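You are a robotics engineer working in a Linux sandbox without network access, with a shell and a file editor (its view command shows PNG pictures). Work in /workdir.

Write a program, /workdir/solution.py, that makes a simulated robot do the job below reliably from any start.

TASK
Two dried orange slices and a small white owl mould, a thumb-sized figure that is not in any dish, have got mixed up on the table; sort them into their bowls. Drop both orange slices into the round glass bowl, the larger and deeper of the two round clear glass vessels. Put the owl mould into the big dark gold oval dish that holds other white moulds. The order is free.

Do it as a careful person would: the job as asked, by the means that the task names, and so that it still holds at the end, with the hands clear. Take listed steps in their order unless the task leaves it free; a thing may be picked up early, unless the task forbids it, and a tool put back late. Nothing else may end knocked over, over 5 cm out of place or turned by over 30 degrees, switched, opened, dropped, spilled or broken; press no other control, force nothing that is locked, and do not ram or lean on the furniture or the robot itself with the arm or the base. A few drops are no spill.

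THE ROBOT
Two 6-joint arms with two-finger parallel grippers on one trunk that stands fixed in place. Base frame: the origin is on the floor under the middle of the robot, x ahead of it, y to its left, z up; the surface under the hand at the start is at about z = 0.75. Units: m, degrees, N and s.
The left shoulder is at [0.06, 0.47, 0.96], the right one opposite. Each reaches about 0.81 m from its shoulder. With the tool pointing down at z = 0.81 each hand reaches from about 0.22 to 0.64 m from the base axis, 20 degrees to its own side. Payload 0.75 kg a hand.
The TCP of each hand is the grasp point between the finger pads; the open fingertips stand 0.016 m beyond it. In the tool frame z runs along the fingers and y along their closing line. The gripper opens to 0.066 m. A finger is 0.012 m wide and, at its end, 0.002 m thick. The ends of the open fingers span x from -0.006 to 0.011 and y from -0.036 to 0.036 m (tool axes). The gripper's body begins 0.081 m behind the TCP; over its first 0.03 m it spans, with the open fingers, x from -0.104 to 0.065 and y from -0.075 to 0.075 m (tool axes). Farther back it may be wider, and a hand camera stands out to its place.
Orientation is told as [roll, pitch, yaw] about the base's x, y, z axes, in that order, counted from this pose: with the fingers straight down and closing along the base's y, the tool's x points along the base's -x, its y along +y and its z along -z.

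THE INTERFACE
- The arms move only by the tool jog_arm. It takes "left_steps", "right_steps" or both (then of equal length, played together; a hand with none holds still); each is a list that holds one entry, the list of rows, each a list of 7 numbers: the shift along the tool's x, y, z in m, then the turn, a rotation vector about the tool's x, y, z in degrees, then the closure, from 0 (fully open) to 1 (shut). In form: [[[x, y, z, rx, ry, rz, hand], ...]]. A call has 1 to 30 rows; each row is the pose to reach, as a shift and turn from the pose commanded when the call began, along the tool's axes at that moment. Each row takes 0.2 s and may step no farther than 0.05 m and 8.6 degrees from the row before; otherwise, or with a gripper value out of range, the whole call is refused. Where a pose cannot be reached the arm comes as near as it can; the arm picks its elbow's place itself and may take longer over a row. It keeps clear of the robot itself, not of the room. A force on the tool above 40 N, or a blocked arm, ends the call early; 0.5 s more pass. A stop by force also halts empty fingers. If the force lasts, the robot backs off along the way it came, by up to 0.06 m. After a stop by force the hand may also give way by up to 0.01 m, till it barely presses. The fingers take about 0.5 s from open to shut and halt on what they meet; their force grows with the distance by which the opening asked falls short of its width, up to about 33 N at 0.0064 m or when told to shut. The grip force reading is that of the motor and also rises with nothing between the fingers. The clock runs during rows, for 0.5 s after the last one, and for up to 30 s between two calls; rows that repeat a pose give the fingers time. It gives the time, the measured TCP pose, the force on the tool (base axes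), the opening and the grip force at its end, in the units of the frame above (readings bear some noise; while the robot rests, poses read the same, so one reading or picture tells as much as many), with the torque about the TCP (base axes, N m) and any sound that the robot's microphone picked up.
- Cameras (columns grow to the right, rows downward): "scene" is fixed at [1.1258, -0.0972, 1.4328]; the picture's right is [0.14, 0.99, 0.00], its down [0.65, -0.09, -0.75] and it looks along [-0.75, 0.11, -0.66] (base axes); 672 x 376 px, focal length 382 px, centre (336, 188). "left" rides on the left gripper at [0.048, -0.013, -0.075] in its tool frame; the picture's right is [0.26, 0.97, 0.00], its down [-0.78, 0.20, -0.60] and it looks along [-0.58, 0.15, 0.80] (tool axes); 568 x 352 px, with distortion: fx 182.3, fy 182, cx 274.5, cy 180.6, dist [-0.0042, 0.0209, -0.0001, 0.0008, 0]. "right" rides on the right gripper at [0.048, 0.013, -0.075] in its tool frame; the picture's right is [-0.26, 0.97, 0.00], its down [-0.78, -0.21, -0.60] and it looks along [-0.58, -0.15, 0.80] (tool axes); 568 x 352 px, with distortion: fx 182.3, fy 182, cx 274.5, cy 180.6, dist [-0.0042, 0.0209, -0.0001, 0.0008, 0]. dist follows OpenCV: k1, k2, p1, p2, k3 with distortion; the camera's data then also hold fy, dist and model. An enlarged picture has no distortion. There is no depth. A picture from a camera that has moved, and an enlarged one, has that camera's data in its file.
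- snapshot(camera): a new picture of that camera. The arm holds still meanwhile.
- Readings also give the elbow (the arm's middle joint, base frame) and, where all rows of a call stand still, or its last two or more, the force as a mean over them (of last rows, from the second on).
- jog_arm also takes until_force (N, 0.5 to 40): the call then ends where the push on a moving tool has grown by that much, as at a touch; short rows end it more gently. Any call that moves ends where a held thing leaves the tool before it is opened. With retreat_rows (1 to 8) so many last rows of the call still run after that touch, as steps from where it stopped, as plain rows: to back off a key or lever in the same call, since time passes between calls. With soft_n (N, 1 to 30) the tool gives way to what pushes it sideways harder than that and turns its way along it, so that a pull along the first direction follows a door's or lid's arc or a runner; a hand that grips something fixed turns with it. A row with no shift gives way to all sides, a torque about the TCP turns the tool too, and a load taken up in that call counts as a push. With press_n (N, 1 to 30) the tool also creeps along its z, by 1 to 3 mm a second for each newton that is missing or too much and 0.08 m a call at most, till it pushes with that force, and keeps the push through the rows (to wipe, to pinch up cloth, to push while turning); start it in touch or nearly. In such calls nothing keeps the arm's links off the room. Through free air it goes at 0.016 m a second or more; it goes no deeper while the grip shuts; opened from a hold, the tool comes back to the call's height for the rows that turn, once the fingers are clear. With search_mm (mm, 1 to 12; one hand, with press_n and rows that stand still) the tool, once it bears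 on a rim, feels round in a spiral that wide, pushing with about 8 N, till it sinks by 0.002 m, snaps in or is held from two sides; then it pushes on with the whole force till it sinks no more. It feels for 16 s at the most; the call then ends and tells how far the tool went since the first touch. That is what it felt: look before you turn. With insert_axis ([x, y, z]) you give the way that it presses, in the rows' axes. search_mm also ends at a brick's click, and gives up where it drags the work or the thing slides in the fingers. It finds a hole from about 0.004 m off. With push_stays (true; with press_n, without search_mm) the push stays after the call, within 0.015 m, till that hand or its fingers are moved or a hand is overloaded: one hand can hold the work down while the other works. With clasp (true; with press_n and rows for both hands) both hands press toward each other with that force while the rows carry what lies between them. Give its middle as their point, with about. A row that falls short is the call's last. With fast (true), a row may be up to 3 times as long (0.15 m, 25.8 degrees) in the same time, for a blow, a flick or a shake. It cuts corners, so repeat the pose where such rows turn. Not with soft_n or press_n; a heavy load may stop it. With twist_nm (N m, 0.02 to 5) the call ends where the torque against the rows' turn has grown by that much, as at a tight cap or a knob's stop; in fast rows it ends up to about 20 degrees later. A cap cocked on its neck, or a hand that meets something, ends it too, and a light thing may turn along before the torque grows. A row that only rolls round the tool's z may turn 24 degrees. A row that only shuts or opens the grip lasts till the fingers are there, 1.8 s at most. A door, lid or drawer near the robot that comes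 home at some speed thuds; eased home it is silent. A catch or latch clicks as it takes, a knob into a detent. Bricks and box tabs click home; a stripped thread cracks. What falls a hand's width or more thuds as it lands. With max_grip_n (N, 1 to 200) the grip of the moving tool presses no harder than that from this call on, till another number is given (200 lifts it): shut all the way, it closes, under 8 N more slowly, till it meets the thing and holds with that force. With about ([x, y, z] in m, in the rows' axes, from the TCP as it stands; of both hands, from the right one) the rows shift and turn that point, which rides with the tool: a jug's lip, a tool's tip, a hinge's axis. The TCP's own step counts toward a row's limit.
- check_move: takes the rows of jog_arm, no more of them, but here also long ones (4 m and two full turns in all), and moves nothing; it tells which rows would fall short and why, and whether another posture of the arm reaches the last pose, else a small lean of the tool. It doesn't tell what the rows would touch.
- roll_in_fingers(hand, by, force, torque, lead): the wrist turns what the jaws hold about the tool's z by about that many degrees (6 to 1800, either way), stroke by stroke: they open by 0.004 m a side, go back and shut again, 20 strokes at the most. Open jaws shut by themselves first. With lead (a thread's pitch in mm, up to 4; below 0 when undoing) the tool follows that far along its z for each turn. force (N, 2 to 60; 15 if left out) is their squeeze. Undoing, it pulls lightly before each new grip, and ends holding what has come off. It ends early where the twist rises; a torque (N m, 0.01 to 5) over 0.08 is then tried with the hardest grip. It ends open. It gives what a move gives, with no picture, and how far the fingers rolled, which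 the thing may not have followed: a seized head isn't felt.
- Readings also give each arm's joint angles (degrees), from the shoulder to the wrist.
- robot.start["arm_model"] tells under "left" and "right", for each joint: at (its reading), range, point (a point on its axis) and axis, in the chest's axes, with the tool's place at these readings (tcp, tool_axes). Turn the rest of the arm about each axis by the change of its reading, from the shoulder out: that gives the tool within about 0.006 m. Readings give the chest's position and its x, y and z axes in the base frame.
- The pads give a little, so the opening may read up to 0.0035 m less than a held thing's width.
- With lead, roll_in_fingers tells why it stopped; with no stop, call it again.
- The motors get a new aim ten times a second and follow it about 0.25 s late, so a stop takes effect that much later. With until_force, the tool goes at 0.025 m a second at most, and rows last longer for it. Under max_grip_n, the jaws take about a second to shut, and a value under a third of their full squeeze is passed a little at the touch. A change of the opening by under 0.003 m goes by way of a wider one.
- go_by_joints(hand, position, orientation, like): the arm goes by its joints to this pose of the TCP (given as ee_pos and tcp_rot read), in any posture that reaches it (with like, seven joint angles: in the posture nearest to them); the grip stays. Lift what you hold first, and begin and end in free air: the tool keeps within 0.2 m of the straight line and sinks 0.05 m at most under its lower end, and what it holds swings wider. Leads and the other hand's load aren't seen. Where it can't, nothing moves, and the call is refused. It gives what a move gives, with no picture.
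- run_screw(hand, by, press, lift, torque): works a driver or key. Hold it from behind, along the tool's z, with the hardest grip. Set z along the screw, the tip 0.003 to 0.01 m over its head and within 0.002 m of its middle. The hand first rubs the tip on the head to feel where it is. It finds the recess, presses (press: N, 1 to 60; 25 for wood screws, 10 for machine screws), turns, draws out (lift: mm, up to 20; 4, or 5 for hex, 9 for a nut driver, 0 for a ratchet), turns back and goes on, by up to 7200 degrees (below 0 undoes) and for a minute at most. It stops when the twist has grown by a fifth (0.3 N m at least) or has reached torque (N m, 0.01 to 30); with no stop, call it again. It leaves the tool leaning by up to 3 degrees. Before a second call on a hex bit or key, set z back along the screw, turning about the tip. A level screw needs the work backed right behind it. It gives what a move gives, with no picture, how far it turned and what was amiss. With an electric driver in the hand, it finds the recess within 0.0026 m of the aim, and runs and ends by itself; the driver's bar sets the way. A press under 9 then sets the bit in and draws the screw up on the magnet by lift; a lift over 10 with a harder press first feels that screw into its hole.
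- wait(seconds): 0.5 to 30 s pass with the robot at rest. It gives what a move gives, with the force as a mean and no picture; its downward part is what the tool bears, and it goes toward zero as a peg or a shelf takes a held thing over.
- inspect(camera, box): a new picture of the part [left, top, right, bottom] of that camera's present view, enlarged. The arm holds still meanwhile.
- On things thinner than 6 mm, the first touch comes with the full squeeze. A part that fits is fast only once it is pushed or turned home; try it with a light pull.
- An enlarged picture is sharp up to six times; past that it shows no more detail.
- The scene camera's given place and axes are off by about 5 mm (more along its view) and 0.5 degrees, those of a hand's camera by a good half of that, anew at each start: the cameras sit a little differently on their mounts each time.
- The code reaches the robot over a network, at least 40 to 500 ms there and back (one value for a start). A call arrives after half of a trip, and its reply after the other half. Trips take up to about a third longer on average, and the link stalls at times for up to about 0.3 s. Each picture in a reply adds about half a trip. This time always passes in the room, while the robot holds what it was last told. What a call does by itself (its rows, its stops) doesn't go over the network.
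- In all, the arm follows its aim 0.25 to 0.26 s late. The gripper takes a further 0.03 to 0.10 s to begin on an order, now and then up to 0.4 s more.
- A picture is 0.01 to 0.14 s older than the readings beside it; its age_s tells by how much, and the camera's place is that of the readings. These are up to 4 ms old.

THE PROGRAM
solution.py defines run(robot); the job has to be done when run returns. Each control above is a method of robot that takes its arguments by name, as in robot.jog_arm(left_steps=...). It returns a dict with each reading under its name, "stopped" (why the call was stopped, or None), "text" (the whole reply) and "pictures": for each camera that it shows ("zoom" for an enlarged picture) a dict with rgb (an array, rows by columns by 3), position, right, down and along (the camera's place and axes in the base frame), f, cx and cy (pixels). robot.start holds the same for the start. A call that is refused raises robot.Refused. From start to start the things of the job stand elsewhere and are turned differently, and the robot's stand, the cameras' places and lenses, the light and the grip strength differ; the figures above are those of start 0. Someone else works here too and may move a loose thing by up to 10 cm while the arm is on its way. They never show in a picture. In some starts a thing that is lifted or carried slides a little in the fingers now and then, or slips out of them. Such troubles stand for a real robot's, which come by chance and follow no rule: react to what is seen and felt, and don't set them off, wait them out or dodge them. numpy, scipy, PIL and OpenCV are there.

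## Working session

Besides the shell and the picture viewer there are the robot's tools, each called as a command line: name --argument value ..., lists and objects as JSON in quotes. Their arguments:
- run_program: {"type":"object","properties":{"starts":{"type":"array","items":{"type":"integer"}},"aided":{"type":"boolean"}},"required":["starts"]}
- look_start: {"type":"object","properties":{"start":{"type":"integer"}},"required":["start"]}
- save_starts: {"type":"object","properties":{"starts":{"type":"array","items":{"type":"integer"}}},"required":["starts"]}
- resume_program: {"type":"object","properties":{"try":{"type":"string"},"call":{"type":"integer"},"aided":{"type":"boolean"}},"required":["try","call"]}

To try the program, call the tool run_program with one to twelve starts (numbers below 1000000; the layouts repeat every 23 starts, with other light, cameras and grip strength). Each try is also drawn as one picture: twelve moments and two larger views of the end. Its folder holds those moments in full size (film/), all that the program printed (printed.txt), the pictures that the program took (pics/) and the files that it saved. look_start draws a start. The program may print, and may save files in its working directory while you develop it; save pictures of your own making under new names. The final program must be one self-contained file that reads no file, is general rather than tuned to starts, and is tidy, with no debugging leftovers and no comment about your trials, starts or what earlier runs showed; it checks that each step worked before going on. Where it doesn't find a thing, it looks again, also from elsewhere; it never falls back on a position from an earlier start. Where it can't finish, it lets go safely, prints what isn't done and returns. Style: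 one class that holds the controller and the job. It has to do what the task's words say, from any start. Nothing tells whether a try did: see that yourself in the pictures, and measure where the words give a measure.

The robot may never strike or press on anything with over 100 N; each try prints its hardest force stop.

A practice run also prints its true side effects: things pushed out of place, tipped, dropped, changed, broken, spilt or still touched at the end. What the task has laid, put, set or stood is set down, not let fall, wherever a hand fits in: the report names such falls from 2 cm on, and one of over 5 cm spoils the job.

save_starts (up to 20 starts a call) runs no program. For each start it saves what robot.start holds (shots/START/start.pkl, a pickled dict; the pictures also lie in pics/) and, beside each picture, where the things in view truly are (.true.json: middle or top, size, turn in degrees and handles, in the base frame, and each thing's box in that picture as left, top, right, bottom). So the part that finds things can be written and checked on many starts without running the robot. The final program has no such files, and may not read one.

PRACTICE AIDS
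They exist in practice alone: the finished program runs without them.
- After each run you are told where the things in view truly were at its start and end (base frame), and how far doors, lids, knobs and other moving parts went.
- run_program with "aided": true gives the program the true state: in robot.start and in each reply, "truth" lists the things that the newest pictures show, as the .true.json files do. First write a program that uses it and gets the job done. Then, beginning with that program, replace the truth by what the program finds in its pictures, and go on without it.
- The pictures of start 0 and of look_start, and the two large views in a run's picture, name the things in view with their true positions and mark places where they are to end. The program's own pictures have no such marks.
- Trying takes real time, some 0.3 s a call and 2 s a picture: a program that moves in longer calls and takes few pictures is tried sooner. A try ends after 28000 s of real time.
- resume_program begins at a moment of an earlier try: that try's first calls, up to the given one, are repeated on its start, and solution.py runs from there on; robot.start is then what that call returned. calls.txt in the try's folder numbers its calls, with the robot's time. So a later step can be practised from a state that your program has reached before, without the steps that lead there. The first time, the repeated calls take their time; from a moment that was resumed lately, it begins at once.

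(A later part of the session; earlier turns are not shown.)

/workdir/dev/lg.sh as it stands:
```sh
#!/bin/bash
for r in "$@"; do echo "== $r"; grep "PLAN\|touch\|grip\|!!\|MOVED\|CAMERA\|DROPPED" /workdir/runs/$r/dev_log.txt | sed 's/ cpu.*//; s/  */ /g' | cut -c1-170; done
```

run_program --starts '[14,15,16,17,18,19,20,21,22,13]'

```text
start 14: the program ran to its end; ended at 217 s after 134 calls; force stops 0; side effects: none; picture: runs/018_start14/film.png
truly, at the start (base frame, m): owl mould middle [0.313, 0.076, 0.779], turned -145.0 degrees; oval dish middle [0.617, 0.134, 0.77], turned -100.0 degrees; dried orange slice middle [0.263, -0.055, 0.753], turned 106.0 degrees; round glass bowl middle [0.423, -0.208, 0.787], turned 102.0 degrees; dried orange slice middle [0.279, -0.149, 0.753], turned 152.0 degrees; paper cup middle [0.442, 0.089, 0.796], turned 108.0 degrees; fragrance bottle cap middle [0.467, 0.154, 0.806], turned -98.0 degrees; square glass middle [0.41, 0.0, 0.78], turned -93.0 degrees; fragrance bottle middle [0.467, 0.154, 0.78], turned -98.0 degrees; pipette middle [0.394, -0.088, 0.758], turned 33.0 degrees; place mat middle [0.377, -0.051, 0.751], turned -90.0 degrees; long candle wick middle [0.482, -0.016, 0.757], turned -85.0 degrees; wooden wick holder middle [0.398, -0.065, 0.752], turned 38.0 degrees; taper candle middle [0.613, -0.103, 0.962], turned -90.0 degrees; paper towel middle [0.321, 0.344, 0.751], its own corners [[0.212, 0.233, 0.754], [0.428, 0.231, 0.753], [0.43, 0.456, 0.757], [0.214, 0.458, 0.754]], 100% lying open; paper towel middle [0.331, 0.355, 0.75], its own corners [[0.271, 0.212, 0.75], [0.477, 0.302, 0.75], [0.391, 0.499, 0.752], [0.185, 0.409, 0.748]], 100% lying open
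truly, at the end (base frame, m): owl mould middle [0.592, 0.178, 0.779], turned -117.0 degrees; oval dish middle [0.617, 0.133, 0.77], turned -100.0 degrees; dried orange slice middle [0.428, -0.207, 0.757], turned 138.0 degrees; round glass bowl middle [0.428, -0.206, 0.787], turned 102.0 degrees; dried orange slice middle [0.436, -0.205, 0.761], turned 102.0 degrees; paper towel middle [0.321, 0.344, 0.751], its own corners [[0.212, 0.233, 0.754], [0.428, 0.231, 0.753], [0.43, 0.456, 0.757], [0.214, 0.458, 0.754]], 100% lying open; paper towel middle [0.331, 0.355, 0.75], its own corners [[0.271, 0.212, 0.75], [0.477, 0.302, 0.75], [0.391, 0.499, 0.752], [0.185, 0.409, 0.748]], 100% lying open; pipette middle [0.399, -0.086, 0.758], turned 33.0 degrees; fragrance bottle cap middle [0.471, 0.156, 0.806], turned -97.0 degrees; paper cup middle [0.446, 0.091, 0.796], turned 108.0 degrees; place mat middle [0.383, -0.049, 0.751], turned -90.0 degrees; wooden wick holder middle [0.403, -0.064, 0.752], turned 39.0 degrees; fragrance bottle middle [0.471, 0.156, 0.78], turned -97.0 degrees

start 15: the program ran to its end; ended at 604 s after 384 calls; force stops 0; side effects: none; picture: runs/018_start15/film.png
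truly, at the start (base frame, m): owl mould middle [0.296, 0.051, 0.779], turned 172.0 degrees; oval dish middle [0.667, 0.134, 0.77], turned -100.0 degrees; dried orange slice middle [0.313, -0.02, 0.753], turned 122.0 degrees; round glass bowl middle [0.51, -0.234, 0.787], turned -93.0 degrees; dried orange slice middle [0.344, -0.203, 0.753], turned -122.0 degrees; paper cup middle [0.492, 0.089, 0.796], turned 108.0 degrees; square glass middle [0.46, 0.0, 0.78], turned -93.0 degrees; fragrance bottle cap middle [0.517, 0.154, 0.806], turned -98.0 degrees; place mat middle [0.427, -0.051, 0.751], turned -90.0 degrees; fragrance bottle middle [0.517, 0.154, 0.78], turned -98.0 degrees; wooden wick holder middle [0.448, -0.065, 0.752], turned 38.0 degrees; pipette middle [0.444, -0.088, 0.758], turned 33.0 degrees; long candle wick middle [0.532, -0.016, 0.757], turned -85.0 degrees; taper candle middle [0.663, -0.103, 0.962], turned -90.0 degrees; tealight glass middle [0.503, -0.34, 0.764], turned -90.0 degrees; paper towel middle [0.371, 0.344, 0.751], its own corners [[0.262, 0.233, 0.754], [0.478, 0.231, 0.753], [0.48, 0.455, 0.757], [0.264, 0.458, 0.754]], 100% lying open
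truly, at the end (base frame, m): owl mould middle [0.659, 0.183, 0.779], turned -138.0 degrees; oval dish middle [0.667, 0.133, 0.77], turned -100.0 degrees; dried orange slice middle [0.51, -0.232, 0.761], turned 91.0 degrees; round glass bowl middle [0.509, -0.233, 0.787], turned -93.0 degrees; dried orange slice middle [0.506, -0.234, 0.757], turned -138.0 degrees; paper towel middle [0.371, 0.344, 0.751], its own corners [[0.262, 0.233, 0.754], [0.478, 0.231, 0.753], [0.48, 0.455, 0.757], [0.264, 0.458, 0.754]], 100% lying open; paper towel middle [0.381, 0.355, 0.75], its own corners [[0.321, 0.212, 0.75], [0.527, 0.302, 0.75], [0.441, 0.499, 0.752], [0.235, 0.409, 0.748]], 100% lying open; pipette middle [0.442, -0.086, 0.758], turned 33.0 degrees
Looking again: the bowl is not seen where it was
Looking again: the bowl is not seen where it was
Looking again: the bowl is not seen where it was

start 16: the program ran to its end; ended at 984 s after 478 calls; force stops 0; side effects: none; picture: runs/018_start16/film.png
truly, at the start (base frame, m): owl mould middle [0.348, 0.136, 0.779], turned 100.0 degrees; oval dish middle [0.667, 0.134, 0.77], turned -100.0 degrees; dried orange slice middle [0.355, 0.068, 0.753], turned 8.0 degrees; round glass bowl middle [0.447, -0.228, 0.787], turned -9.0 degrees; dried orange slice middle [0.33, -0.034, 0.753], turned -16.0 degrees; pipette middle [0.444, -0.088, 0.758], turned 33.0 degrees; place mat middle [0.427, -0.051, 0.751], turned -90.0 degrees; wooden wick holder middle [0.448, -0.065, 0.752], turned 38.0 degrees; square glass middle [0.46, 0.0, 0.78], turned -93.0 degrees; fragrance bottle cap middle [0.517, 0.154, 0.806], turned -98.0 degrees; paper cup middle [0.492, 0.089, 0.796], turned 108.0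 degrees; fragrance bottle middle [0.517, 0.154, 0.78], turned -98.0 degrees; paper towel middle [0.371, 0.344, 0.751], its own corners [[0.262, 0.233, 0.754], [0.478, 0.231, 0.753], [0.48, 0.456, 0.757], [0.264, 0.458, 0.754]], 100% lying open; paper towel middle [0.381, 0.355, 0.75], its own corners [[0.321, 0.212, 0.75], [0.527, 0.302, 0.75], [0.441, 0.499, 0.752], [0.235, 0.409, 0.748]], 100% lying open; taper candle middle [0.663, -0.103, 0.962], turned -90.0 degrees; long candle wick middle [0.532, -0.016, 0.757], turned -85.0 degrees
truly, at the end (base frame, m): owl mould middle [0.648, 0.19, 0.779], turned 116.0 degrees; oval dish middle [0.667, 0.134, 0.77], turned -100.0 degrees; dried orange slice middle [0.452, -0.224, 0.757], turned -10.0 degrees; round glass bowl middle [0.447, -0.227, 0.787], turned -9.0 degrees; dried orange slice middle [0.448, -0.226, 0.761], turned -4.0 degrees; paper towel middle [0.371, 0.344, 0.751], its own corners [[0.262, 0.233, 0.754], [0.478, 0.231, 0.753], [0.48, 0.456, 0.757], [0.264, 0.458, 0.754]], 100% lying open; paper towel middle [0.381, 0.355, 0.75], its own corners [[0.321, 0.212, 0.75], [0.527, 0.302, 0.75], [0.441, 0.499, 0.752], [0.235, 0.409, 0.748]], 100% lying open; pipette middle [0.445, -0.086, 0.758], turned 33.0 degrees
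Looking again: no hand can take the slice to its place
Looking again: no hand can take the slice to its place
Looking again: no hand can take the slice to its place
Looking again: no hand can take the slice to its place
Looking again: no hand can take the slice to its place
Looking again: no hand can take the slice to its place
Looking again: no hand can take the slice to its place
Looking again: no hand can take the slice to its place
Looking again: no hand can take the slice to its place
Looking again: no hand can take the slice to its place
Looking again: no hand can take the slice to its place
Looking again: no hand can take the slice to its place
Looking again: no hand can take the slice to its place
Not done: 1 slice not seen to go into the bowl.

start 17: the program ran to its end; ended at 294 s after 162 calls; force stops 0; side effects: none; picture: runs/018_start17/film.png
truly, at the start (base frame, m): owl mould middle [0.293, 0.059, 0.779], turned -158.0 degrees; oval dish middle [0.667, 0.134, 0.77], turned -100.0 degrees; dried orange slice middle [0.296, -0.033, 0.753], turned -13.0 degrees; round glass bowl middle [0.447, -0.225, 0.787], turned 124.0 degrees; dried orange slice middle [0.332, -0.131, 0.753], turned -160.0 degrees; pipette middle [0.444, -0.088, 0.758], turned 33.0 degrees; wooden wick holder middle [0.448, -0.065, 0.752], turned 38.0 degrees; tealight glass middle [0.503, -0.34, 0.764], turned -90.0 degrees; place mat middle [0.427, -0.051, 0.751], turned -90.0 degrees; paper cup middle [0.492, 0.089, 0.796], turned 108.0 degrees; taper candle middle [0.663, -0.103, 0.962], turned -90.0 degrees; fragrance bottle cap middle [0.517, 0.154, 0.806], turned -98.0 degrees; square glass middle [0.46, 0.0, 0.78], turned -93.0 degrees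; fragrance bottle middle [0.517, 0.154, 0.78], turned -98.0 degrees; long candle wick middle [0.532, -0.016, 0.757], turned -85.0 degrees; paper towel middle [0.371, 0.344, 0.751], its own corners [[0.262, 0.233, 0.754], [0.478, 0.231, 0.753], [0.48, 0.455, 0.757], [0.264, 0.458, 0.754]], 100% lying open
truly, at the end (base frame, m): owl mould middle [0.633, 0.165, 0.779], turned -128.0 degrees; oval dish middle [0.667, 0.134, 0.77], turned -100.0 degrees; dried orange slice middle [0.447, -0.225, 0.757], turned -41.0 degrees; round glass bowl middle [0.447, -0.224, 0.787], turned 124.0 degrees; dried orange slice middle [0.447, -0.226, 0.761], turned -178.0 degrees; paper towel middle [0.371, 0.344, 0.751], its own corners [[0.262, 0.233, 0.754], [0.478, 0.231, 0.753], [0.48, 0.455, 0.757], [0.264, 0.458, 0.754]], 100% lying open; paper towel middle [0.381, 0.355, 0.75], its own corners [[0.321, 0.212, 0.75], [0.527, 0.302, 0.75], [0.441, 0.499, 0.752], [0.235, 0.409, 0.748]], 100% lying open

start 18: the program ran to its end; ended at 441 s after 238 calls; force stops 0; side effects: none; picture: runs/018_start18/film.png
truly, at the start (base frame, m): owl mould middle [0.359, 0.151, 0.779], turned -101.0 degrees; oval dish middle [0.667, 0.134, 0.77], turned -100.0 degrees; dried orange slice middle [0.353, 0.098, 0.753], turned -177.0 degrees; round glass bowl middle [0.516, -0.22, 0.787], turned 80.0 degrees; dried orange slice middle [0.298, -0.002, 0.753], turned 133.0 degrees; pipette middle [0.444, -0.088, 0.758], turned 33.0 degrees; place mat middle [0.427, -0.051, 0.751], turned -90.0 degrees; square glass middle [0.46, 0.0, 0.78], turned -93.0 degrees; wooden wick holder middle [0.448, -0.065, 0.752], turned 38.0 degrees; fragrance bottle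 cap middle [0.517, 0.154, 0.806], turned -98.0 degrees; paper cup middle [0.492, 0.089, 0.796], turned 108.0 degrees; fragrance bottle middle [0.517, 0.154, 0.78], turned -98.0 degrees; taper candle middle [0.663, -0.103, 0.962], turned -90.0 degrees; long candle wick middle [0.532, -0.016, 0.757], turned -85.0 degrees; paper towel middle [0.371, 0.344, 0.751], its own corners [[0.262, 0.233, 0.754], [0.478, 0.231, 0.753], [0.48, 0.455, 0.757], [0.264, 0.458, 0.754]], 100% lying open; paper towel middle [0.381, 0.355, 0.75], its own corners [[0.321, 0.212, 0.75], [0.527, 0.302, 0.75], [0.441, 0.499, 0.752], [0.235, 0.409, 0.748]], 100% lying open
truly, at the end (base frame, m): owl mould middle [0.651, 0.187, 0.779], turned -90.0 degrees; oval dish middle [0.667, 0.134, 0.77], turned -100.0 degrees; dried orange slice middle [0.516, -0.21, 0.757], turned -12.0 degrees; round glass bowl middle [0.515, -0.216, 0.787], turned 79.0 degrees; dried orange slice middle [0.516, -0.212, 0.761], turned 98.0 degrees; paper towel middle [0.371, 0.344, 0.751], its own corners [[0.262, 0.233, 0.754], [0.478, 0.231, 0.753], [0.48, 0.455, 0.757], [0.264, 0.458, 0.754]], 100% lying open; paper towel middle [0.381, 0.355, 0.75], its own corners [[0.321, 0.212, 0.75], [0.527, 0.302, 0.75], [0.441, 0.499, 0.752], [0.235, 0.409, 0.748]], 100% lying open; pipette middle [0.443, -0.084, 0.758], turned 33.0 degrees
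Looking again: the right arm was stopped: stopped in row 24 (right hand): the held thing left the tool; the commanded pose is now the measured one
Looking again: the right arm was stopped: stopped in row 19 (right hand): the held thing left the tool; the commanded pose is now the measured one
Not done: 1 slice not seen to go into the bowl.

start 19: the program ran to its end; ended at 307 s after 197 calls; force stops 0; side effects: none; picture: runs/018_start19/film.png
truly, at the start (base frame, m): owl mould middle [0.317, 0.121, 0.779], turned 123.0 degrees; oval dish middle [0.617, 0.134, 0.77], turned -100.0 degrees; dried orange slice middle [0.278, -0.035, 0.753], turned -87.0 degrees; round glass bowl middle [0.311, -0.212, 0.787], turned 153.0 degrees; dried orange slice middle [0.247, -0.097, 0.753], turned 7.0 degrees; pipette middle [0.394, -0.088, 0.758], turned 33.0 degrees; wooden wick holder middle [0.398, -0.065, 0.752], turned 38.0 degrees; place mat middle [0.377, -0.051, 0.751], turned -90.0 degrees; square glass middle [0.409, 0.0, 0.78], turned -93.0 degrees; taper candle middle [0.613, -0.103, 0.962], turned -90.0 degrees; paper cup middle [0.442, 0.089, 0.796], turned 108.0 degrees; long candle wick middle [0.482, -0.016, 0.757], turned -85.0 degrees; fragrance bottle cap middle [0.467, 0.154, 0.806], turned -98.0 degrees; tealight glass middle [0.453, -0.34, 0.764], turned -90.0 degrees; fragrance bottle middle [0.467, 0.154, 0.78], turned -98.0 degrees; candlestick middle [0.613, -0.103, 0.818], turned -60.0 degrees
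truly, at the end (base frame, m): owl mould middle [0.599, 0.187, 0.779], turned 150.0 degrees; oval dish middle [0.617, 0.134, 0.77], turned -100.0 degrees; dried orange slice middle [0.31, -0.205, 0.757], turned 130.0 degrees; round glass bowl middle [0.306, -0.206, 0.787], turned 153.0 degrees; dried orange slice middle [0.308, -0.205, 0.761], turned 38.0 degrees; paper towel middle [0.321, 0.344, 0.751], its own corners [[0.212, 0.233, 0.754], [0.428, 0.231, 0.753], [0.43, 0.456, 0.757], [0.214, 0.458, 0.754]], 100% lying open; paper towel middle [0.331, 0.355, 0.75], its own corners [[0.271, 0.212, 0.75], [0.477, 0.302, 0.75], [0.391, 0.499, 0.752], [0.185, 0.409, 0.748]], 100% lying open; pipette middle [0.39, -0.082, 0.758], turned 33.0 degrees; fragrance bottle cap middle [0.464, 0.16, 0.806], turned -98.0 degrees; paper cup middle [0.438, 0.095, 0.796], turned 108.0 degrees; place mat middle [0.373, -0.044, 0.751], turned -90.0 degrees; fragrance bottle middle [0.464, 0.16, 0.78], turned -98.0 degrees; tealight glass middle [0.453, -0.34, 0.764], turned -90.0 degrees; wooden wick holder middle [0.394, -0.059, 0.752], turned 38.0 degrees
Looking again: the right arm was stopped: stopped in row 11 (right hand): the held thing left the tool; the commanded pose is now the measured one

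start 20: the program ran to its end; ended at 261 s after 139 calls; force stops 0; side effects: none; picture: runs/018_start20/film.png
truly, at the start (base frame, m): owl mould middle [0.213, 0.147, 0.778], turned 98.0 degrees; oval dish middle [0.617, 0.134, 0.77], turned -100.0 degrees; dried orange slice middle [0.342, 0.105, 0.753], turned -177.0 degrees; round glass bowl middle [0.409, -0.223, 0.787], turned -42.0 degrees; dried orange slice middle [0.247, -0.177, 0.753], turned -42.0 degrees; pipette middle [0.394, -0.088, 0.758], turned 33.0 degrees; wooden wick holder middle [0.398, -0.065, 0.752], turned 38.0 degrees; place mat middle [0.377, -0.051, 0.751], turned -90.0 degrees; taper candle middle [0.613, -0.103, 0.962], turned -90.0 degrees; square glass middle [0.41, 0.0, 0.78], turned -93.0 degrees; paper cup middle [0.442, 0.089, 0.796], turned 108.0 degrees; fragrance bottle cap middle [0.467, 0.154, 0.806], turned -98.0 degrees; tealight glass middle [0.453, -0.34, 0.764], turned -90.0 degrees; long candle wick middle [0.482, -0.016, 0.757], turned -85.0 degrees; fragrance bottle middle [0.467, 0.154, 0.78], turned -98.0 degrees; candlestick middle [0.613, -0.103, 0.818], turned -60.0 degrees
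truly, at the end (base frame, m): owl mould middle [0.622, 0.193, 0.779], turned -146.0 degrees; oval dish middle [0.617, 0.134, 0.77], turned -100.0 degrees; dried orange slice middle [0.41, -0.224, 0.757], turned 161.0 degrees; round glass bowl middle [0.408, -0.224, 0.787], turned -42.0 degrees; dried orange slice middle [0.41, -0.224, 0.761], turned -63.0 degrees; paper towel middle [0.321, 0.344, 0.751], its own corners [[0.212, 0.233, 0.754], [0.428, 0.231, 0.753], [0.43, 0.456, 0.757], [0.214, 0.458, 0.754]], 100% lying open; paper towel middle [0.331, 0.355, 0.75], its own corners [[0.271, 0.212, 0.75], [0.477, 0.302, 0.75], [0.391, 0.499, 0.752], [0.185, 0.409, 0.748]], 100% lying open; pipette middle [0.393, -0.089, 0.758], turned 33.0 degrees; fragrance bottle cap middle [0.465, 0.153, 0.806], turned -98.0 degrees; paper cup middle [0.44, 0.088, 0.796], turned 108.0 degrees; fragrance bottle middle [0.465, 0.153, 0.78], turned -98.0 degrees; place mat middle [0.376, -0.051, 0.751], turned -90.0 degrees; wooden wick holder middle [0.397, -0.066, 0.752], turned 38.0 degrees; tealight glass middle [0.453, -0.34, 0.764], turned -90.0 degrees

start 21: the program ran to its end; ended at 252 s after 152 calls; force stops 0; side effects: none; picture: runs/018_start21/film.png
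truly, at the start (base frame, m): owl mould middle [0.394, 0.147, 0.779], turned -115.0 degrees; oval dish middle [0.667, 0.134, 0.77], turned -100.0 degrees; dried orange slice middle [0.316, 0.031, 0.753], turned -175.0 degrees; round glass bowl middle [0.499, -0.224, 0.787], turned 122.0 degrees; dried orange slice middle [0.336, -0.085, 0.753], turned -7.0 degrees; paper cup middle [0.492, 0.089, 0.796], turned 108.0 degrees; fragrance bottle cap middle [0.517, 0.154, 0.806], turned -98.0 degrees; fragrance bottle middle [0.517, 0.154, 0.78], turned -98.0 degrees; square glass middle [0.46, 0.0, 0.78], turned -93.0 degrees; pipette middle [0.444, -0.088, 0.758], turned 33.0 degrees; place mat middle [0.427, -0.051, 0.751], turned -90.0 degrees; wooden wick holder middle [0.448, -0.065, 0.752], turned 38.0 degrees; paper towel middle [0.371, 0.344, 0.751], its own corners [[0.262, 0.233, 0.754], [0.478, 0.231, 0.753], [0.48, 0.456, 0.757], [0.264, 0.458, 0.754]], 100% lying open; paper towel middle [0.381, 0.355, 0.75], its own corners [[0.321, 0.212, 0.75], [0.527, 0.302, 0.75], [0.441, 0.499, 0.752], [0.235, 0.409, 0.748]], 100% lying open; long candle wick middle [0.532, -0.016, 0.757], turned -85.0 degrees; taper candle middle [0.663, -0.103, 0.962], turned -90.0 degrees
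truly, at the end (base frame, m): owl mould middle [0.656, 0.193, 0.779], turned -89.0 degrees; oval dish middle [0.667, 0.134, 0.77], turned -100.0 degrees; dried orange slice middle [0.5, -0.223, 0.757], turned 60.0 degrees; round glass bowl middle [0.5, -0.225, 0.787], turned 122.0 degrees; dried orange slice middle [0.501, -0.231, 0.761], turned -9.0 degrees; paper towel middle [0.371, 0.344, 0.751], its own corners [[0.262, 0.233, 0.754], [0.478, 0.231, 0.753], [0.48, 0.456, 0.757], [0.264, 0.458, 0.754]], 100% lying open; paper towel middle [0.381, 0.355, 0.75], its own corners [[0.321, 0.212, 0.75], [0.527, 0.302, 0.75], [0.441, 0.499, 0.752], [0.235, 0.409, 0.748]], 100% lying open; pipette middle [0.445, -0.089, 0.758], turned 33.0 degrees

start 22: the program ran to its end; ended at 363 s after 170 calls; force stops 0; side effects: none; picture: runs/018_start22/film.png
truly, at the start (base frame, m): owl mould middle [0.328, 0.084, 0.779], turned 117.0 degrees; oval dish middle [0.667, 0.134, 0.77], turned -100.0 degrees; dried orange slice middle [0.331, 0.01, 0.753], turned -176.0 degrees; round glass bowl middle [0.362, -0.218, 0.787], turned -84.0 degrees; dried orange slice middle [0.307, -0.081, 0.753], turned -88.0 degrees; paper cup middle [0.492, 0.089, 0.796], turned 108.0 degrees; fragrance bottle cap middle [0.517, 0.154, 0.806], turned -98.0 degrees; square glass middle [0.459, 0.0, 0.78], turned -93.0 degrees; fragrance bottle middle [0.517, 0.154, 0.78], turned -98.0 degrees; pipette middle [0.444, -0.088, 0.758], turned 33.0 degrees; place mat middle [0.427, -0.051, 0.751], turned -90.0 degrees; wooden wick holder middle [0.448, -0.065, 0.752], turned 38.0 degrees; long candle wick middle [0.532, -0.016, 0.757], turned -85.0 degrees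; paper towel middle [0.371, 0.344, 0.751], its own corners [[0.262, 0.233, 0.754], [0.478, 0.231, 0.753], [0.48, 0.456, 0.757], [0.264, 0.458, 0.754]], 100% lying open; paper towel middle [0.381, 0.355, 0.75], its own corners [[0.321, 0.212, 0.75], [0.527, 0.302, 0.75], [0.441, 0.499, 0.752], [0.235, 0.409, 0.748]], 100% lying open; taper candle middle [0.663, -0.103, 0.962], turned -90.0 degrees
truly, at the end (base frame, m): owl mould middle [0.65, 0.192, 0.779], turned 143.0 degrees; oval dish middle [0.666, 0.134, 0.77], turned -100.0 degrees; dried orange slice middle [0.362, -0.218, 0.757], turned -91.0 degrees; round glass bowl middle [0.357, -0.216, 0.787], turned -84.0 degrees; dried orange slice middle [0.353, -0.221, 0.761], turned -106.0 degrees; paper towel middle [0.371, 0.344, 0.751], its own corners [[0.262, 0.233, 0.754], [0.478, 0.231, 0.753], [0.48, 0.456, 0.757], [0.264, 0.458, 0.754]], 100% lying open; paper towel middle [0.381, 0.355, 0.75], its own corners [[0.321, 0.212, 0.75], [0.527, 0.302, 0.75], [0.441, 0.499, 0.752], [0.235, 0.409, 0.748]], 100% lying open; pipette middle [0.44, -0.086, 0.758], turned 33.0 degrees
Looking again: the right arm was stopped: stopped in row 7 (right hand): the held thing left the tool; the commanded pose is now the measured one

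start 13: the program ran to its end; ended at 260 s after 150 calls; force stops 0; side effects: none; picture: runs/018_start13/film.png
truly, at the start (base frame, m): owl mould middle [0.313, 0.146, 0.779], turned 70.0 degrees; oval dish middle [0.617, 0.134, 0.77], turned -100.0 degrees; dried orange slice middle [0.279, -0.002, 0.753], turned 100.0 degrees; round glass bowl middle [0.399, -0.229, 0.787], turned -123.0 degrees; dried orange slice middle [0.257, -0.117, 0.753], turned 28.0 degrees; fragrance bottle cap middle [0.467, 0.154, 0.806], turned -98.0 degrees; paper cup middle [0.442, 0.089, 0.796], turned 108.0 degrees; fragrance bottle middle [0.467, 0.154, 0.78], turned -98.0 degrees; pipette middle [0.394, -0.088, 0.758], turned 33.0 degrees; square glass middle [0.41, 0.0, 0.78], turned -93.0 degrees; taper candle middle [0.613, -0.103, 0.962], turned -90.0 degrees; wooden wick holder middle [0.398, -0.065, 0.752], turned 38.0 degrees; place mat middle [0.377, -0.051, 0.751], turned -90.0 degrees; paper towel middle [0.321, 0.344, 0.751], its own corners [[0.212, 0.233, 0.754], [0.428, 0.231, 0.753], [0.43, 0.455, 0.757], [0.214, 0.458, 0.754]], 100% lying open; paper towel middle [0.331, 0.355, 0.75], its own corners [[0.271, 0.212, 0.75], [0.477, 0.302, 0.75], [0.391, 0.499, 0.752], [0.185, 0.409, 0.748]], 100% lying open; long candle wick middle [0.482, -0.016, 0.757], turned -85.0 degrees
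truly, at the end (base frame, m): owl mould middle [0.615, 0.176, 0.779], turned 88.0 degrees; oval dish middle [0.617, 0.134, 0.77], turned -100.0 degrees; round glass bowl middle [0.398, -0.225, 0.787], turned -123.0 degrees; paper towel middle [0.321, 0.344, 0.751], its own corners [[0.212, 0.233, 0.754], [0.428, 0.231, 0.753], [0.43, 0.455, 0.757], [0.214, 0.458, 0.754]], 100% lying open; paper towel middle [0.331, 0.355, 0.75], its own corners [[0.271, 0.212, 0.75], [0.477, 0.302, 0.75], [0.391, 0.499, 0.752], [0.185, 0.409, 0.748]], 100% lying open; pipette middle [0.394, -0.083, 0.758], turned 33.0 degrees; fragrance bottle cap middle [0.468, 0.158, 0.806], turned -98.0 degrees; paper cup middle [0.442, 0.093, 0.796], turned 108.0 degrees; tealight glass middle [0.453, -0.34, 0.764], turned -90.0 degrees; place mat middle [0.377, -0.045, 0.751], turned -90.0 degrees; fragrance bottle middle [0.468, 0.158, 0.78], turned -98.0 degrees; wooden wick holder middle [0.398, -0.061, 0.752], turned 38.0 degrees
```

```bash
cd /workdir && ls runs | grep 018 && grep -v "sink\|hold\|settle\|travel\|  view" runs/018_start16/dev_log.txt | cut -c1-220 | head -50
```

```text
018_start13
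018_start14
018_start15
018_start16
018_start17
018_start18
018_start19
018_start20
018_start21
018_start22
[ 11    3.3] SURVEY
[ 13   13.8]   CAMERA left [-0.5  2.1  1.5]
[ 22   31.3]   CAMERA right [-0.2 -0.3  1.6]
[ 29   44.6] STOCK {'owl': 1, 'slice': 2} standing_owl(348,132 y0 s1.61) large_slice(355,66 y0 s1.96) small_slice(330,-34 y0 s1.88) | candle(661,-106 y0 s1.70) cup(489,86 y0 s1.45) bottle(515,150 y0 s1.07) square_glass(4
[ 29   44.6] PLAN standing_owl(348,132 y0 s1.61) left  pos[348.7 131.1 778.8] lean24 gap22 cost0.9 head-49 -> pos[649.  184.  778.8] lean24 gap12 cost2.5 head-34 cpu0.5
[ 31   78.5]   spot standing_owl(348,132 y0 s1.61)  standing_owl(348,132 y0 s1.30)
[ 33   81.6]   spot standing_owl(348,132 y0 s1.61)  standing_owl(348,132 y0 s1.37)
[ 35   83.8]   spot standing_owl(348,132 y0 s1.61)  standing_owl(348,132 y0 s1.36)
[ 38   91.1]   grip 0.015 w28.9 f15.7
[ 44   99.3]   spot dish(664,129 y82 s1.52)  dish(664,129 y82 s1.31) dish(703,144 y129 s0.80) dish(640,84 y44 s0.68)
[ 59  122.4]   touch [649.  184.  778.2] miss[ 0.7 -0.5  0.8] rot[ 0.  -0.2 -0.2] F[-16.9   7.7   5.8] w28.9
[ 60  125.2]   grip 0.0429 w42.9 f0.1
[ 72  135.4] STOCK {'owl': 0, 'slice': 2} large_slice(355,66 y0 s1.64) small_slice(330,-34 y0 s1.57) | candle(661,-106 y0 s1.70) cup(490,86 y0 s1.45) bottle(517,146 y0 s1.07) square_glass(459,-2 y-2 s1.55) tealight_glass
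[ 72  135.4] PLAN large_slice(355,66 y0 s1.64) right  pos[355.9  67.2 768.4] lean12 gap22 cost1.1 head53 -> pos[ 449.2 -225.9  843. ] lean0 gap22 cost0.3 head32 cpu0.2
[ 76  154.3]   spot large_slice(355,66 y0 s1.64)  large_slice(355,66 y0 s1.61)
[ 78  157.5]   spot large_slice(355,66 y0 s1.64)  large_slice(355,66 y0 s1.64)
[ 80  160.0]   spot large_slice(355,66 y0 s1.64)  large_slice(355,66 y0 s1.64)
[ 89  173.6]   touch [355.9  67.2 768.4] miss[ 0.4  0.8 -1. ] rot[ 0.2 -0.2  0.1] F[1.8 2.  7.7] w49.8
[ 90  176.0]   grip 0.028 w36.8 f2.2
[ 93  185.1]   spot bowl(450,-236 y0 s1.89) MOVED bowl(450,-236 y0 s2.07) bowl(431,-206 y0 s0.28)
[ 95  187.9]   spot bowl(451,-235 y0 s1.89)  bowl(451,-235 y0 s2.24)
[ 97  190.6]   spot bowl(450,-234 y0 s1.89)  bowl(450,-234 y0 s1.96)
[100  196.8]   grip 0.0485 w48.6 f0.1
[102  199.4]   DROPPED large_slice(457,-233 y0 s1.60)
[115  211.5] STOCK {'owl': 0, 'slice': np.int64(2)} small_slice(332,-35 y0 s1.57) upturned_large_slice(509,156 y0 s1.00) | candle(661,-106 y0 s1.70) cup(494,83 y0 s1.45) bottle(518,145 y0 s1.07) square_glass(461,-3 y-2 s
[115  211.5] PLAN small_slice(332,-35 y0 s1.57) right  pos[334.6 -33.8 767. ] lean0 gap22 cost0.3 head20 -> pos[ 450.  -226.6  843. ] lean0 gap22 cost0.3 head32 cpu0.1
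[117  223.5]   spot small_slice(332,-34 y0 s1.57)  small_slice(332,-34 y0 s1.55)
[119  226.7]   spot small_slice(331,-34 y0 s1.57)  small_slice(331,-34 y0 s1.58)
[121  229.2]   spot small_slice(331,-34 y0 s1.57)  small_slice(331,-34 y0 s1.59)
[131  244.1]   touch [334.1 -33.3 767. ] miss[ 1.3  1.5 -1.6] rot[ 0.6 -0.3  0.2] F[4.1 7.5 7.6] w50.2
[132  247.6]   grip 0.028 w33.9 f4.4
[135  254.5]   spot bowl(446,-226 y0 s1.89)  bowl(446,-226 y0 s2.14)
[137  257.5]   spot bowl(446,-226 y0 s1.89)  bowl(446,-226 y0 s1.82)
[140  263.6]   grip 0.0465 w46.5 f0.0
[142  266.2]   DROPPED large_slice(448,-226 y0 s1.37)
[153  272.9] STOCK {'owl': 0, 'slice': np.int64(1)} upturned_large_slice(509,158 y0 s1.01) | candle(661,-106 y0 s1.70) cup(492,87 y0 s1.45) bottle(518,148 y0 s1.07) square_glass(460,-1 y-2 s1.55) tealight_glass(501,-338 
[153  272.9]   !! plan RuntimeError('no hand can take the slice to its place') [0.0429, 0.0465]
[162  272.9] SURVEY
[178  323.1] STOCK {'owl': 0, 'slice': np.int64(1)} upturned_large_slice(703,386 y0 s0.89) | candle(661,-106 y0 s1.65) cup(491,87 y0 s1.45) bottle(516,152 y0 s1.07) square_glass(459,1 y-2 s1.55) tealight_glass(502,-338 y
[178  323.1]   !! plan RuntimeError('no hand can take the slice to its place') [0.0429, 0.0465]
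[187  323.1] SURVEY
[203  378.3] STOCK {'owl': 0, 'slice': np.int64(1)} upturned_large_slice(703,386 y0 s0.90) | candle(661,-106 y0 s1.65) cup(490,87 y0 s1.45) bottle(517,151 y0 s1.07) square_glass(459,0 y-2 s1.55) tealight_glass(502,-338 y
[203  378.3]   !! plan RuntimeError('no hand can take the slice to its place') [0.0429, 0.0465]
[212  378.3] SURVEY
[228  433.4] STOCK {'owl': 0, 'slice': np.int64(1)} upturned_small_slice(603,464 y0 s0.84) | candle(661,-106 y0 s1.65) cup(491,87 y0 s1.45) bottle(517,150 y0 s1.07) square_glass(459,0 y-4 s1.55) tealight_glass(502,-338 y
[228  433.4]   !! plan RuntimeError('no hand can take the slice to its place') [0.0429, 0.0465]
[237  433.4] SURVEY
[253  490.5] STOCK {'owl': 0, 'slice': np.int64(1)} upturned_large_slice(704,386 y0 s0.88) | candle(661,-106 y0 s1.65) cup(491,88 y0 s1.45) bottle(516,151 y0 s1.07) square_glass(459,1 y-2 s1.55) tealight_glass(502,-338 y
[253  490.5]   !! plan RuntimeError('no hand can take the slice to its place') [0.0429, 0.0465]
[262  490.5] SURVEY
```

```bash
cd /workdir && grep -v "sink\|hold\|  view" runs/018_start18/dev_log.txt | cut -c1-220 | tail -70
```

```text
[104  193.9]  travel left [ 140.  250. 1060.] miss[-0.2 -0.4  1.7] rot[-0.7  0.2 -0.5] F[-3.6  9.4 -6.5] w43.1 cpu0.0
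[106  199.7]  travel right [ 140. -250. 1060.] miss[-11.5  -4.4   0.7] rot[ 0.7 -0.5  0.2] F[ 5.3 11.2  5.6] w42.6 cpu0.1
[116  200.6] SURVEY
[117  208.8]  travel left [ 469.8  205.4 1050. ] miss[-0.3  0.4  0.3] rot[-0.2  0.2  0.1] F[-17.2   9.9  -8.5] w43.1 cpu0.0
[119  212.4]  travel left [ 304.3   33.2 1050. ] miss[-0.8 -1.  -0.1] rot[0.1 0.1 0.1] F[-7.2 13.7 -6.1] w43.1 cpu0.1
[121  215.3]  travel left [ 310.   195.9 1050. ] miss[1.3 0.3 1.1] rot[-0.2 -0.3 -0.1] F[ 10.9 -12.4   3.6] w43.1 cpu0.1
[123  219.2]  travel left [ 140.  250. 1060.] miss[-0.4  2.2  2.1] rot[-0.7 -0.5 -0.1] F[  5.4 -10.6   4.7] w43.1 cpu0.0
[125  224.8]  travel right [ 469.8 -205.4 1050. ] miss[-0.   0.  -0.3] rot[-0.   0.1  0. ] F[-19.9 -11.3 -11.1] w42.6 cpu0.0
[127  228.3]  travel right [ 304.3  -33.2 1050. ] miss[-1.2  0.9  0.1] rot[ 0.1  0.  -0.1] F[-10.5 -19.9 -10.1] w42.6 cpu0.0
[129  231.3]  travel right [ 310.  -195.9 1050. ] miss[-0.4  0.1  0.6] rot[-0.1 -0.   0.2] F[11.8 13.   3.9] w42.6 cpu0.0
[131  235.3]  travel right [ 140. -250. 1060.] miss[-0.8 -1.7  2.5] rot[ 0.6 -0.4  0.2] F[ 6.4 11.3  5.6] w42.6 cpu0.0
[132  236.2] STOCK {'owl': 0, 'slice': 2} large_slice(416,-152 y0 s1.98) small_slice(297,-5 y0 s1.64) | candle(658,-104 y0 s1.43) cup(490,86 y0 s1.56) bottle(516,150 y0 s1.34) square_glass(457,-1 y-2 s1.91) tealight_glas
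[132  236.2] PLAN large_slice(416,-152 y0 s1.98) right  pos[ 418.8 -151.8  767. ] lean0 gap22 cost0.3 head4 -> pos[ 517.9 -218.5  843. ] lean0 gap22 cost0.3 head29 cpu0.2
[133  250.6]  travel right [ 418.8 -151.8  907. ] miss[1.  0.2 0.3] rot[-0.  -0.1 -0.3] F[-16.2 -12.6  -3. ] w49.6 cpu0.1
[134  250.6]   spot large_slice(415,-152 y0 s1.98)  large_slice(415,-152 y0 s1.61)
[135  253.3]  travel right [ 418.3 -151.8  812. ] miss[-0.6 -0.4 -2. ] rot[-0.1  0.1  0.3] F[3.3 2.7 5.5] w49.6 cpu0.0
[136  253.3]   spot large_slice(415,-152 y0 s1.98)  large_slice(415,-152 y0 s1.63)
[137  255.4]   settle [ 418.3 -152.3  783. ] miss[0.2 0.8 0.9] rot[0.2 0.  0.1] F[2.  2.1 5.1] w49.6
[138  255.4]   spot large_slice(416,-152 y0 s1.98)  large_slice(416,-152 y0 s1.63)
[139  257.3]   settle [ 418.8 -151.8  773. ] miss[-0.3  0.4  0.5] rot[-0.2 -0.  -0. ] F[4.  2.5 5.4] w49.6
[147  267.0]   touch [ 418.8 -151.8  767. ] miss[ 0.9 -0.1 -0.5] rot[ 0.1 -0.3  0.2] F[5.  2.8 8.4] w49.7
[148  269.9]   grip 0.028 w36.4 f3.9
[150  276.4]   !! glide RuntimeError('the right arm was stopped: stopped in row 19 (right hand): the held thing left the tool; the commanded pose is now the measured one') [0.0431, 0.0298]
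[150  276.4]   !! travel RuntimeError('the right arm was stopped: stopped in row 19 (right hand): the held thing left the tool; the commanded pose is now the measured one') [0.0431, 0.0298]
[150  276.4]   !! drop_into_bowl RuntimeError('the right arm was stopped: stopped in row 19 (right hand): the held thing left the tool; the commanded pose is now the measured one') [0.0431, 0.0298]
[151  280.6]   !! travel RuntimeError('the slice is not between the fingers') [0.0431, 0.0278]
[152  282.4]   grip 0.0418 w41.6 f0.0
[154  289.6]  travel right [ 140. -250. 1060.] miss[-3.8 -3.   1.2] rot[ 0.2 -0.6 -0. ] F[5.7 9.5 3.2] w41.6 cpu0.1
[164  290.4] SURVEY
[165  299.2]  travel left [ 436.4  193.5 1050. ] miss[0.7 0.2 2.4] rot[-0.3 -0.2  0.3] F[-12.6   7.8  -5.8] w43.1 cpu0.1
[167  302.8]  travel left [ 269.9   16.2 1050. ] miss[-0.8 -0.7  0.4] rot[ 0.1 -0.3  0.1] F[-8.3 20.  -9.6] w43.1 cpu0.1
[169  305.9]  travel left [ 251.2  195.9 1050. ] miss[-0.7  1.4  3.1] rot[-0.5 -0.5 -0.5] F[  7.9 -12.8   5. ] w43.1 cpu0.0
[171  309.9]  travel left [ 140.  250. 1060.] miss[0.9 1.  1.8] rot[-0.6 -0.6 -0. ] F[  5.5 -11.    4.9] w43.1 cpu0.0
[173  314.7]  travel right [ 436.4 -193.5 1050. ] miss[ 0.1 -0.2 -1.1] rot[-0.   0.1 -0. ] F[-17.9 -11.7 -10.1] w41.6 cpu0.1
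[175  318.2]  travel right [ 269.9  -16.2 1050. ] miss[-0.3  1.2  0.6] rot[0.1 0.1 0.3] F[ -9.1 -21.5 -11.1] w41.6 cpu0.0
[177  321.5]  travel right [ 251.2 -195.9 1050. ] miss[-0.8 -0.5  2. ] rot[ 0.4 -0.1 -0.3] F[ 8.5 13.1  4.4] w41.6 cpu0.1
[179  325.5]  travel right [ 140. -250. 1060.] miss[-0.4 -0.4  1.5] rot[ 0.5 -0.5  0.3] F[ 6.3 11.2  5.5] w41.6 cpu0.1
[180  326.4] STOCK {'owl': 0, 'slice': 2} small_slice(298,-1 y0 s1.67) | candle(658,-104 y0 s1.45) cup(489,90 y0 s1.56) bottle(517,154 y0 s1.34) square_glass(458,3 y-4 s1.91) tealight_glass(500,-338 y0 s2.25) dish(662,13
[180  326.4] PLAN small_slice(298,-1 y0 s1.67) right  pos[299.   2. 767.] lean0 gap22 cost0.3 head63 -> pos[ 517.2 -214.4  843. ] lean0 gap22 cost0.3 head29 cpu0.2
[181  346.8]  travel left [ 270.  520. 1080.] miss[0.1 1.5 2.8] rot[ 0.1 -0.8 -0.3] F[-8.6 -3.5 -7.1] w43.1 cpu0.1
[183  351.8]  travel right [299.   2. 907.] miss[ 0.1  0.  -1.2] rot[-0.2  0.1  0.3] F[-12.4 -21.6  -3.6] w49.6 cpu0.1
[184  351.8]   spot small_slice(297,-1 y0 s1.67)  small_slice(297,-1 y0 s1.50)
[185  354.6]  travel right [298.5   2.  812. ] miss[ 0.7 -0.2 -0.5] rot[ 0.2  0.1 -0.4] F[2.8 5.5 5.6] w49.6 cpu0.0
[186  354.6]   spot small_slice(297,-1 y0 s1.67)  small_slice(297,-1 y0 s1.51)
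[187  356.7]   settle [298.5   2.  783. ] miss[-0.5  0.5  0.8] rot[-0.   0.3  0.2] F[3.6 5.3 5.3] w49.6
[188  356.7]   spot small_slice(297,-1 y0 s1.67)  small_slice(297,-1 y0 s1.45)
[189  358.5]   settle [298.5   2.  773. ] miss[-0.2 -0.  -0.4] rot[-0.  -0.3 -0.1] F[3.6 5.  5.2] w49.6
[197  368.2]   touch [298.5   2.  767. ] miss[ 0.5  1.2 -1.5] rot[ 0.3 -0.3 -0.1] F[ 8.6 15.1  9.1] w49.6
[198  371.3]   grip 0.028 w33.8 f4.7
[200  378.7]  travel right [ 517.2 -214.4  923. ] miss[ 0.3 -0.5  6.5] rot[ 0.1 -0.1  0.1] F[-6.7 -2.8 -8.8] w31.9 cpu0.1
[201  378.7]   spot bowl(513,-211 y0 s1.10)  bowl(513,-211 y0 s1.99)
[202  381.5]   settle [ 516.1 -209.5  874. ] miss[-0.5  0.5 -0.3] rot[-0.2  0.  -0.1] F[5.5 2.2 6.1] w31.9
[203  381.5]   spot bowl(512,-212 y0 s1.10)  bowl(512,-212 y0 s2.07)
[204  383.4]   settle [ 515.3 -209.9  855.7] miss[ 0.6 -0.6  0.1] rot[0.2 0.  0.2] F[5.5 3.3 6. ] w31.9
[206  386.2]   settle [ 515.3 -209.9  841.7] miss[-0.3 -0.4 -2.2] rot[-0.  -0.   0.1] F[15.6  7.4 -4.3] w31.9
[207  388.1]   grip 0.045899999999999996 w46.0 f0.2
[209  390.5]   DROPPED small_slice(515,-205 y0 s1.45)
[210  395.7]  travel left [ 140.  250. 1060.] miss[-0.8 -0.3  3. ] rot[-0.7 -0.4 -0.2] F[-3.2  9.6 -6.7] w43.1 cpu0.1
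[212  401.2]  travel right [ 140. -250. 1060.] miss[ 0.4 -3.1  7.9] rot[ 1.5 -0.6 -0.1] F[ 6.3 10.8  5.5] w46.0 cpu0.1
[222  402.1] SURVEY
[223  414.1]  travel left [ 463.5  205.4 1050. ] miss[ 1.   0.9 -0.2] rot[-0.   0.   0.3] F[-16.4  10.   -8.4] w43.1 cpu0.0
[225  417.7]  travel left [ 298.1   33.2 1050. ] miss[-0.7  0.2  0.9] rot[ 0.   0.  -0.1] F[-8.2 17.8 -9.1] w43.1 cpu0.0
[227  420.5]  travel left [ 303.7  195.9 1050. ] miss[-0.6  0.6  0.8] rot[ 0.1 -0.1 -0.2] F[ 10.4 -12.4   3.8] w43.1 cpu0.0
[229  424.5]  travel left [ 140.  250. 1060.] miss[-0.4 -0.1  1.5] rot[-0.6 -0.1 -0.1] F[  5.5 -11.3   5.2] w43.1 cpu0.1
[231  429.4]  travel right [ 463.5 -205.4 1050. ] miss[ 1.1 -0.3 -0.7] rot[ 0.1  0.  -0.2] F[-19.2 -10.9 -10.8] w46.0 cpu0.1
[233  433.1]  travel right [ 298.1  -33.2 1050. ] miss[-1.2 -0.9  0.9] rot[-0.1 -0.  -0.1] F[ -9.7 -19.6 -10.7] w46.0 cpu0.1
[235  435.9]  travel right [ 303.7 -195.9 1050. ] miss[-0.   0.6  1.3] rot[ 0.  -0.3  0.3] F[10.8 12.8  3.9] w46.0 cpu0.0
[237  439.9]  travel right [ 140. -250. 1060.] miss[-1.3 -0.9  2. ] rot[ 0.9 -0.1  0.2] F[ 6.5 11.2  5.6] w46.0 cpu0.1
[238  440.8] STOCK {'owl': 0, 'slice': 1} | candle(658,-104 y0 s1.45) cup(489,92 y0 s1.56) bottle(516,156 y0 s1.34) square_glass(456,4 y-4 s1.91) tealight_glass(500,-338 y0 s2.25) dish(662,135 y80 s1.65) bowl(512,-215 y0
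[238  440.8] END
```

```bash
cd /workdir && grep  "bowl\|PLAN\|STOCK" runs/018_start15/dev_log.txt | cut -c1-160,230-400 | tail -40; dev/lg.sh 018_start13
```

```text
[ 29   40.2] STOCK {'owl': 1, 'slice': 2} standing_owl(298,52 y0 s1.57) large_slice(315,-18 y0 s1.99) small_slice(347,-200 y0 s1.80) | candle(663,-102 y0 s1.49) s1.72) tealight_glass(504,-336 y0 s2.29) dish(670,135 y78 s1.49) bowl(511,-231 y0 s1.26)
[ 29   40.2] PLAN standing_owl(298,52 y0 s1.57) left  pos[297.7  50.3 779. ] lean30 gap22 cost1.3 head-83 -> pos[661.  184.1 779. ] lean30 gap12 cost2.7 head-32
[ 78  130.1] STOCK {'owl': 0, 'slice': 2} large_slice(315,-18 y0 s1.66) small_slice(347,-200 y0 s1.54) | candle(663,-102 y0 s1.49) cup(495,90 y0 s1.43) bottle(57 y0 s2.29) dish(670,135 y78 s1.49) bowl(511,-231 y0 s1.26)
[ 78  130.1] PLAN large_slice(315,-18 y0 s1.66) right  pos[316.2 -15.1 767. ] lean0 gap22 cost0.3 head60 -> pos[ 514.2 -229.4  843. ] lean0 gap22 cost0.3 head28
[ 99  167.8]   unseen bowl(511,-231 y0 s1.26) bowl(515,-234 y0 s0.92) bowl(533,-207 y0 s0.28)
[103  167.8]   spot bowl(512,-231 y0 s1.26)  bowl(512,-231 y0 s1.23) bowl(485,-250 y0 s0.21)
[105  170.8]   unseen bowl(512,-231 y0 s1.26) bowl(499,-238 y0 s0.82)
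[109  170.8]   unseen bowl(512,-231 y0 s1.26) bowl(512,-231 y0 s0.56)
[109  170.8]   unseen bowl(512,-231 y0 s1.26) bowl(528,-307 y0 s0.75) bowl(394,-166 y0 s0.68) bowl(512,-231 y0 s0.56)
[109  170.8]   !! has_moved RuntimeError('the bowl is not seen where it was') [0.043, 0.0338]
[109  170.8]   !! drop_into_bowl RuntimeError('the bowl is not seen where it was') [0.043, 0.0338]
[156  242.1] STOCK {'owl': 0, 'slice': 2} large_slice(314,-14 y0 s1.99) small_slice(348,-200 y0 s1.76) | candle(663,-102 y0 s1.48) cup(493,89 y0 s1.43) bottle(56 y0 s2.29) dish(670,135 y78 s1.49) bowl(512,-231 y0 s1.26)
[156  242.1] PLAN large_slice(314,-14 y0 s1.99) right  pos[315.1 -11.6 767. ] lean0 gap22 cost0.3 head61 -> pos[ 515.  -229.4  843. ] lean0 gap22 cost0.3 head28
[174  285.3]   unseen bowl(512,-231 y0 s1.26) bowl(513,-239 y0 s0.84)
[178  285.3]   spot bowl(512,-231 y0 s1.26)  bowl(512,-231 y0 s1.22)
[180  288.2]   unseen bowl(512,-231 y0 s1.26) bowl(499,-235 y0 s0.94)
[184  288.2]   unseen bowl(512,-231 y0 s1.26) bowl(512,-231 y0 s0.49)
[184  288.2]   unseen bowl(512,-231 y0 s1.26) bowl(532,-292 y0 s0.75) bowl(394,-164 y0 s0.66) bowl(512,-231 y0 s0.49)
[184  288.2]   !! has_moved RuntimeError('the bowl is not seen where it was') [0.043, 0.0343]
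[184  288.2]   !! drop_into_bowl RuntimeError('the bowl is not seen where it was') [0.043, 0.0343]
[231  360.8] STOCK {'owl': 0, 'slice': 2} large_slice(314,-14 y0 s1.99) small_slice(347,-200 y0 s1.75) | candle(663,-102 y0 s1.49) cup(493,89 y0 s1.43) bottle(56 y0 s2.29) dish(670,135 y78 s1.49) bowl(512,-231 y0 s1.26)
[231  360.8] PLAN large_slice(314,-14 y0 s1.99) right  pos[315.6 -11.6 767. ] lean0 gap22 cost0.3 head61 -> pos[ 514.6 -229.1  843. ] lean0 gap22 cost0.3 head28
[250  406.6]   unseen bowl(512,-231 y0 s1.26) bowl(514,-234 y0 s0.88)
[254  406.6]   spot bowl(512,-231 y0 s1.26)  bowl(512,-231 y0 s1.19)
[256  409.9]   unseen bowl(512,-231 y0 s1.26) bowl(499,-237 y0 s0.86)
[260  409.9]   unseen bowl(512,-231 y0 s1.26) bowl(511,-234 y0 s0.53)
[260  409.9]   unseen bowl(512,-231 y0 s1.26) bowl(393,-164 y0 s0.68) bowl(542,-299 y0 s0.61) bowl(405,-295 y0 s0.53)
[260  409.9]   !! has_moved RuntimeError('the bowl is not seen where it was') [0.043, 0.0348]
[260  409.9]   !! drop_into_bowl RuntimeError('the bowl is not seen where it was') [0.043, 0.0348]
[306  481.0] STOCK {'owl': 0, 'slice': 2} large_slice(312,-12 y0 s1.99) small_slice(343,-198 y0 s1.70) | candle(663,-102 y0 s1.49) cup(489,91 y0 s1.43) bottle(56 y0 s2.29) dish(670,135 y78 s1.49) bowl(509,-230 y0 s1.26)
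[306  481.0] PLAN small_slice(343,-198 y0 s1.70) right  pos[ 345.4 -196.2  767. ] lean0 gap22 cost0.3 head43 -> pos[ 512.  -227.9  843. ] lean0 gap22 cost0.3 he
[328  533.4]   spot bowl(508,-231 y0 s1.26)  bowl(508,-231 y0 s1.25)
[330  535.9]   spot bowl(508,-229 y0 s1.26)  bowl(508,-229 y0 s1.23)
[346  549.6] STOCK {'owl': 0, 'slice': 1} large_slice(311,-12 y0 s1.66) | candle(663,-102 y0 s1.49) cup(491,92 y0 s1.43) bottle(518,156 y0 s1.27) square_glass(4.49) bowl(509,-229 y0 s1.26)
[346  549.6] PLAN large_slice(311,-12 y0 s1.66) right  pos[312.6  -9.6 767. ] lean0 gap22 cost0.3 head61 -> pos[ 512.  -227.5  843. ] lean0 gap22 cost0.3 head28
[366  586.5]   spot bowl(511,-232 y0 s1.26)  bowl(511,-232 y0 s1.09)
[368  589.1]   spot bowl(512,-230 y0 s1.26)  bowl(512,-230 y0 s1.01)
[384  602.5] STOCK {'owl': 0, 'slice': 0} | candle(663,-102 y0 s1.49) cup(492,92 y0 s1.43) bottle(520,156 y0 s1.27) square_glass(461,4 y-4 s1.72) tealight_glass
== 018_start13
[ 13 13.5] CAMERA left [-3.5 0.4 4.5]
[ 22 30.4] CAMERA right [ 1.6 -0.5 -0.1]
[ 29 43.6] PLAN standing_owl(310,146 y0 s1.49) left pos[310.5 144.4 778.6] lean18 gap22 cost0.6 head-60 -> pos[611.4 174.7 778.6] lean18 gap22 cost1.0 head-42
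[ 38 88.9] grip 0.015 w28.6 f15.9
[ 60 119.6] touch [611.4 174.7 776.9] miss[0.8 0.7 0.6] rot[-0. -0.1 0.1] F[-13.5 7.1 8.2] w28.6
[ 61 122.0] grip 0.0426 w42.1 f0.2
[ 73 131.1] PLAN large_slice(276,-1 y0 s1.64) right pos[279.3 -0.7 767. ] lean0 gap22 cost0.5 head5 -> pos[ 400.7 -223.4 843. ] lean0 gap22 cost0.3 head36
[ 89 164.5] touch [279.8 -0.2 767. ] miss[ 1.5 0.7 -0.3] rot[ 0.6 -0.5 0.1] F[ 5.6 11.4 9.2] w50.1
[ 90 167.5] grip 0.028 w35.6 f3.8
[ 98 182.9] grip 0.0486 w48.4 f0.1
[100 185.5] DROPPED large_slice(396,-228 y0 s1.59)
[113 196.7] PLAN small_slice(254,-112 y0 s1.56) right pos[ 257.3 -108. 767. ] lean-10 gap16 cost1.0 head46 -> pos[ 400.3 -220. 843. ] lean0 gap22 cost0.3 head36
[128 226.4] touch [ 257.3 -107.5 767. ] miss[ 0.4 0. -0.8] rot[-0. 0. -0.1] F[-0.3 -0.9 8.1] w50.3
[129 232.3] grip 0.028 w36.1 f3.9
[137 248.9] grip 0.046 w46.0 f0.0
[139 251.4] DROPPED small_slice(390,-229 y0 s1.32)
```

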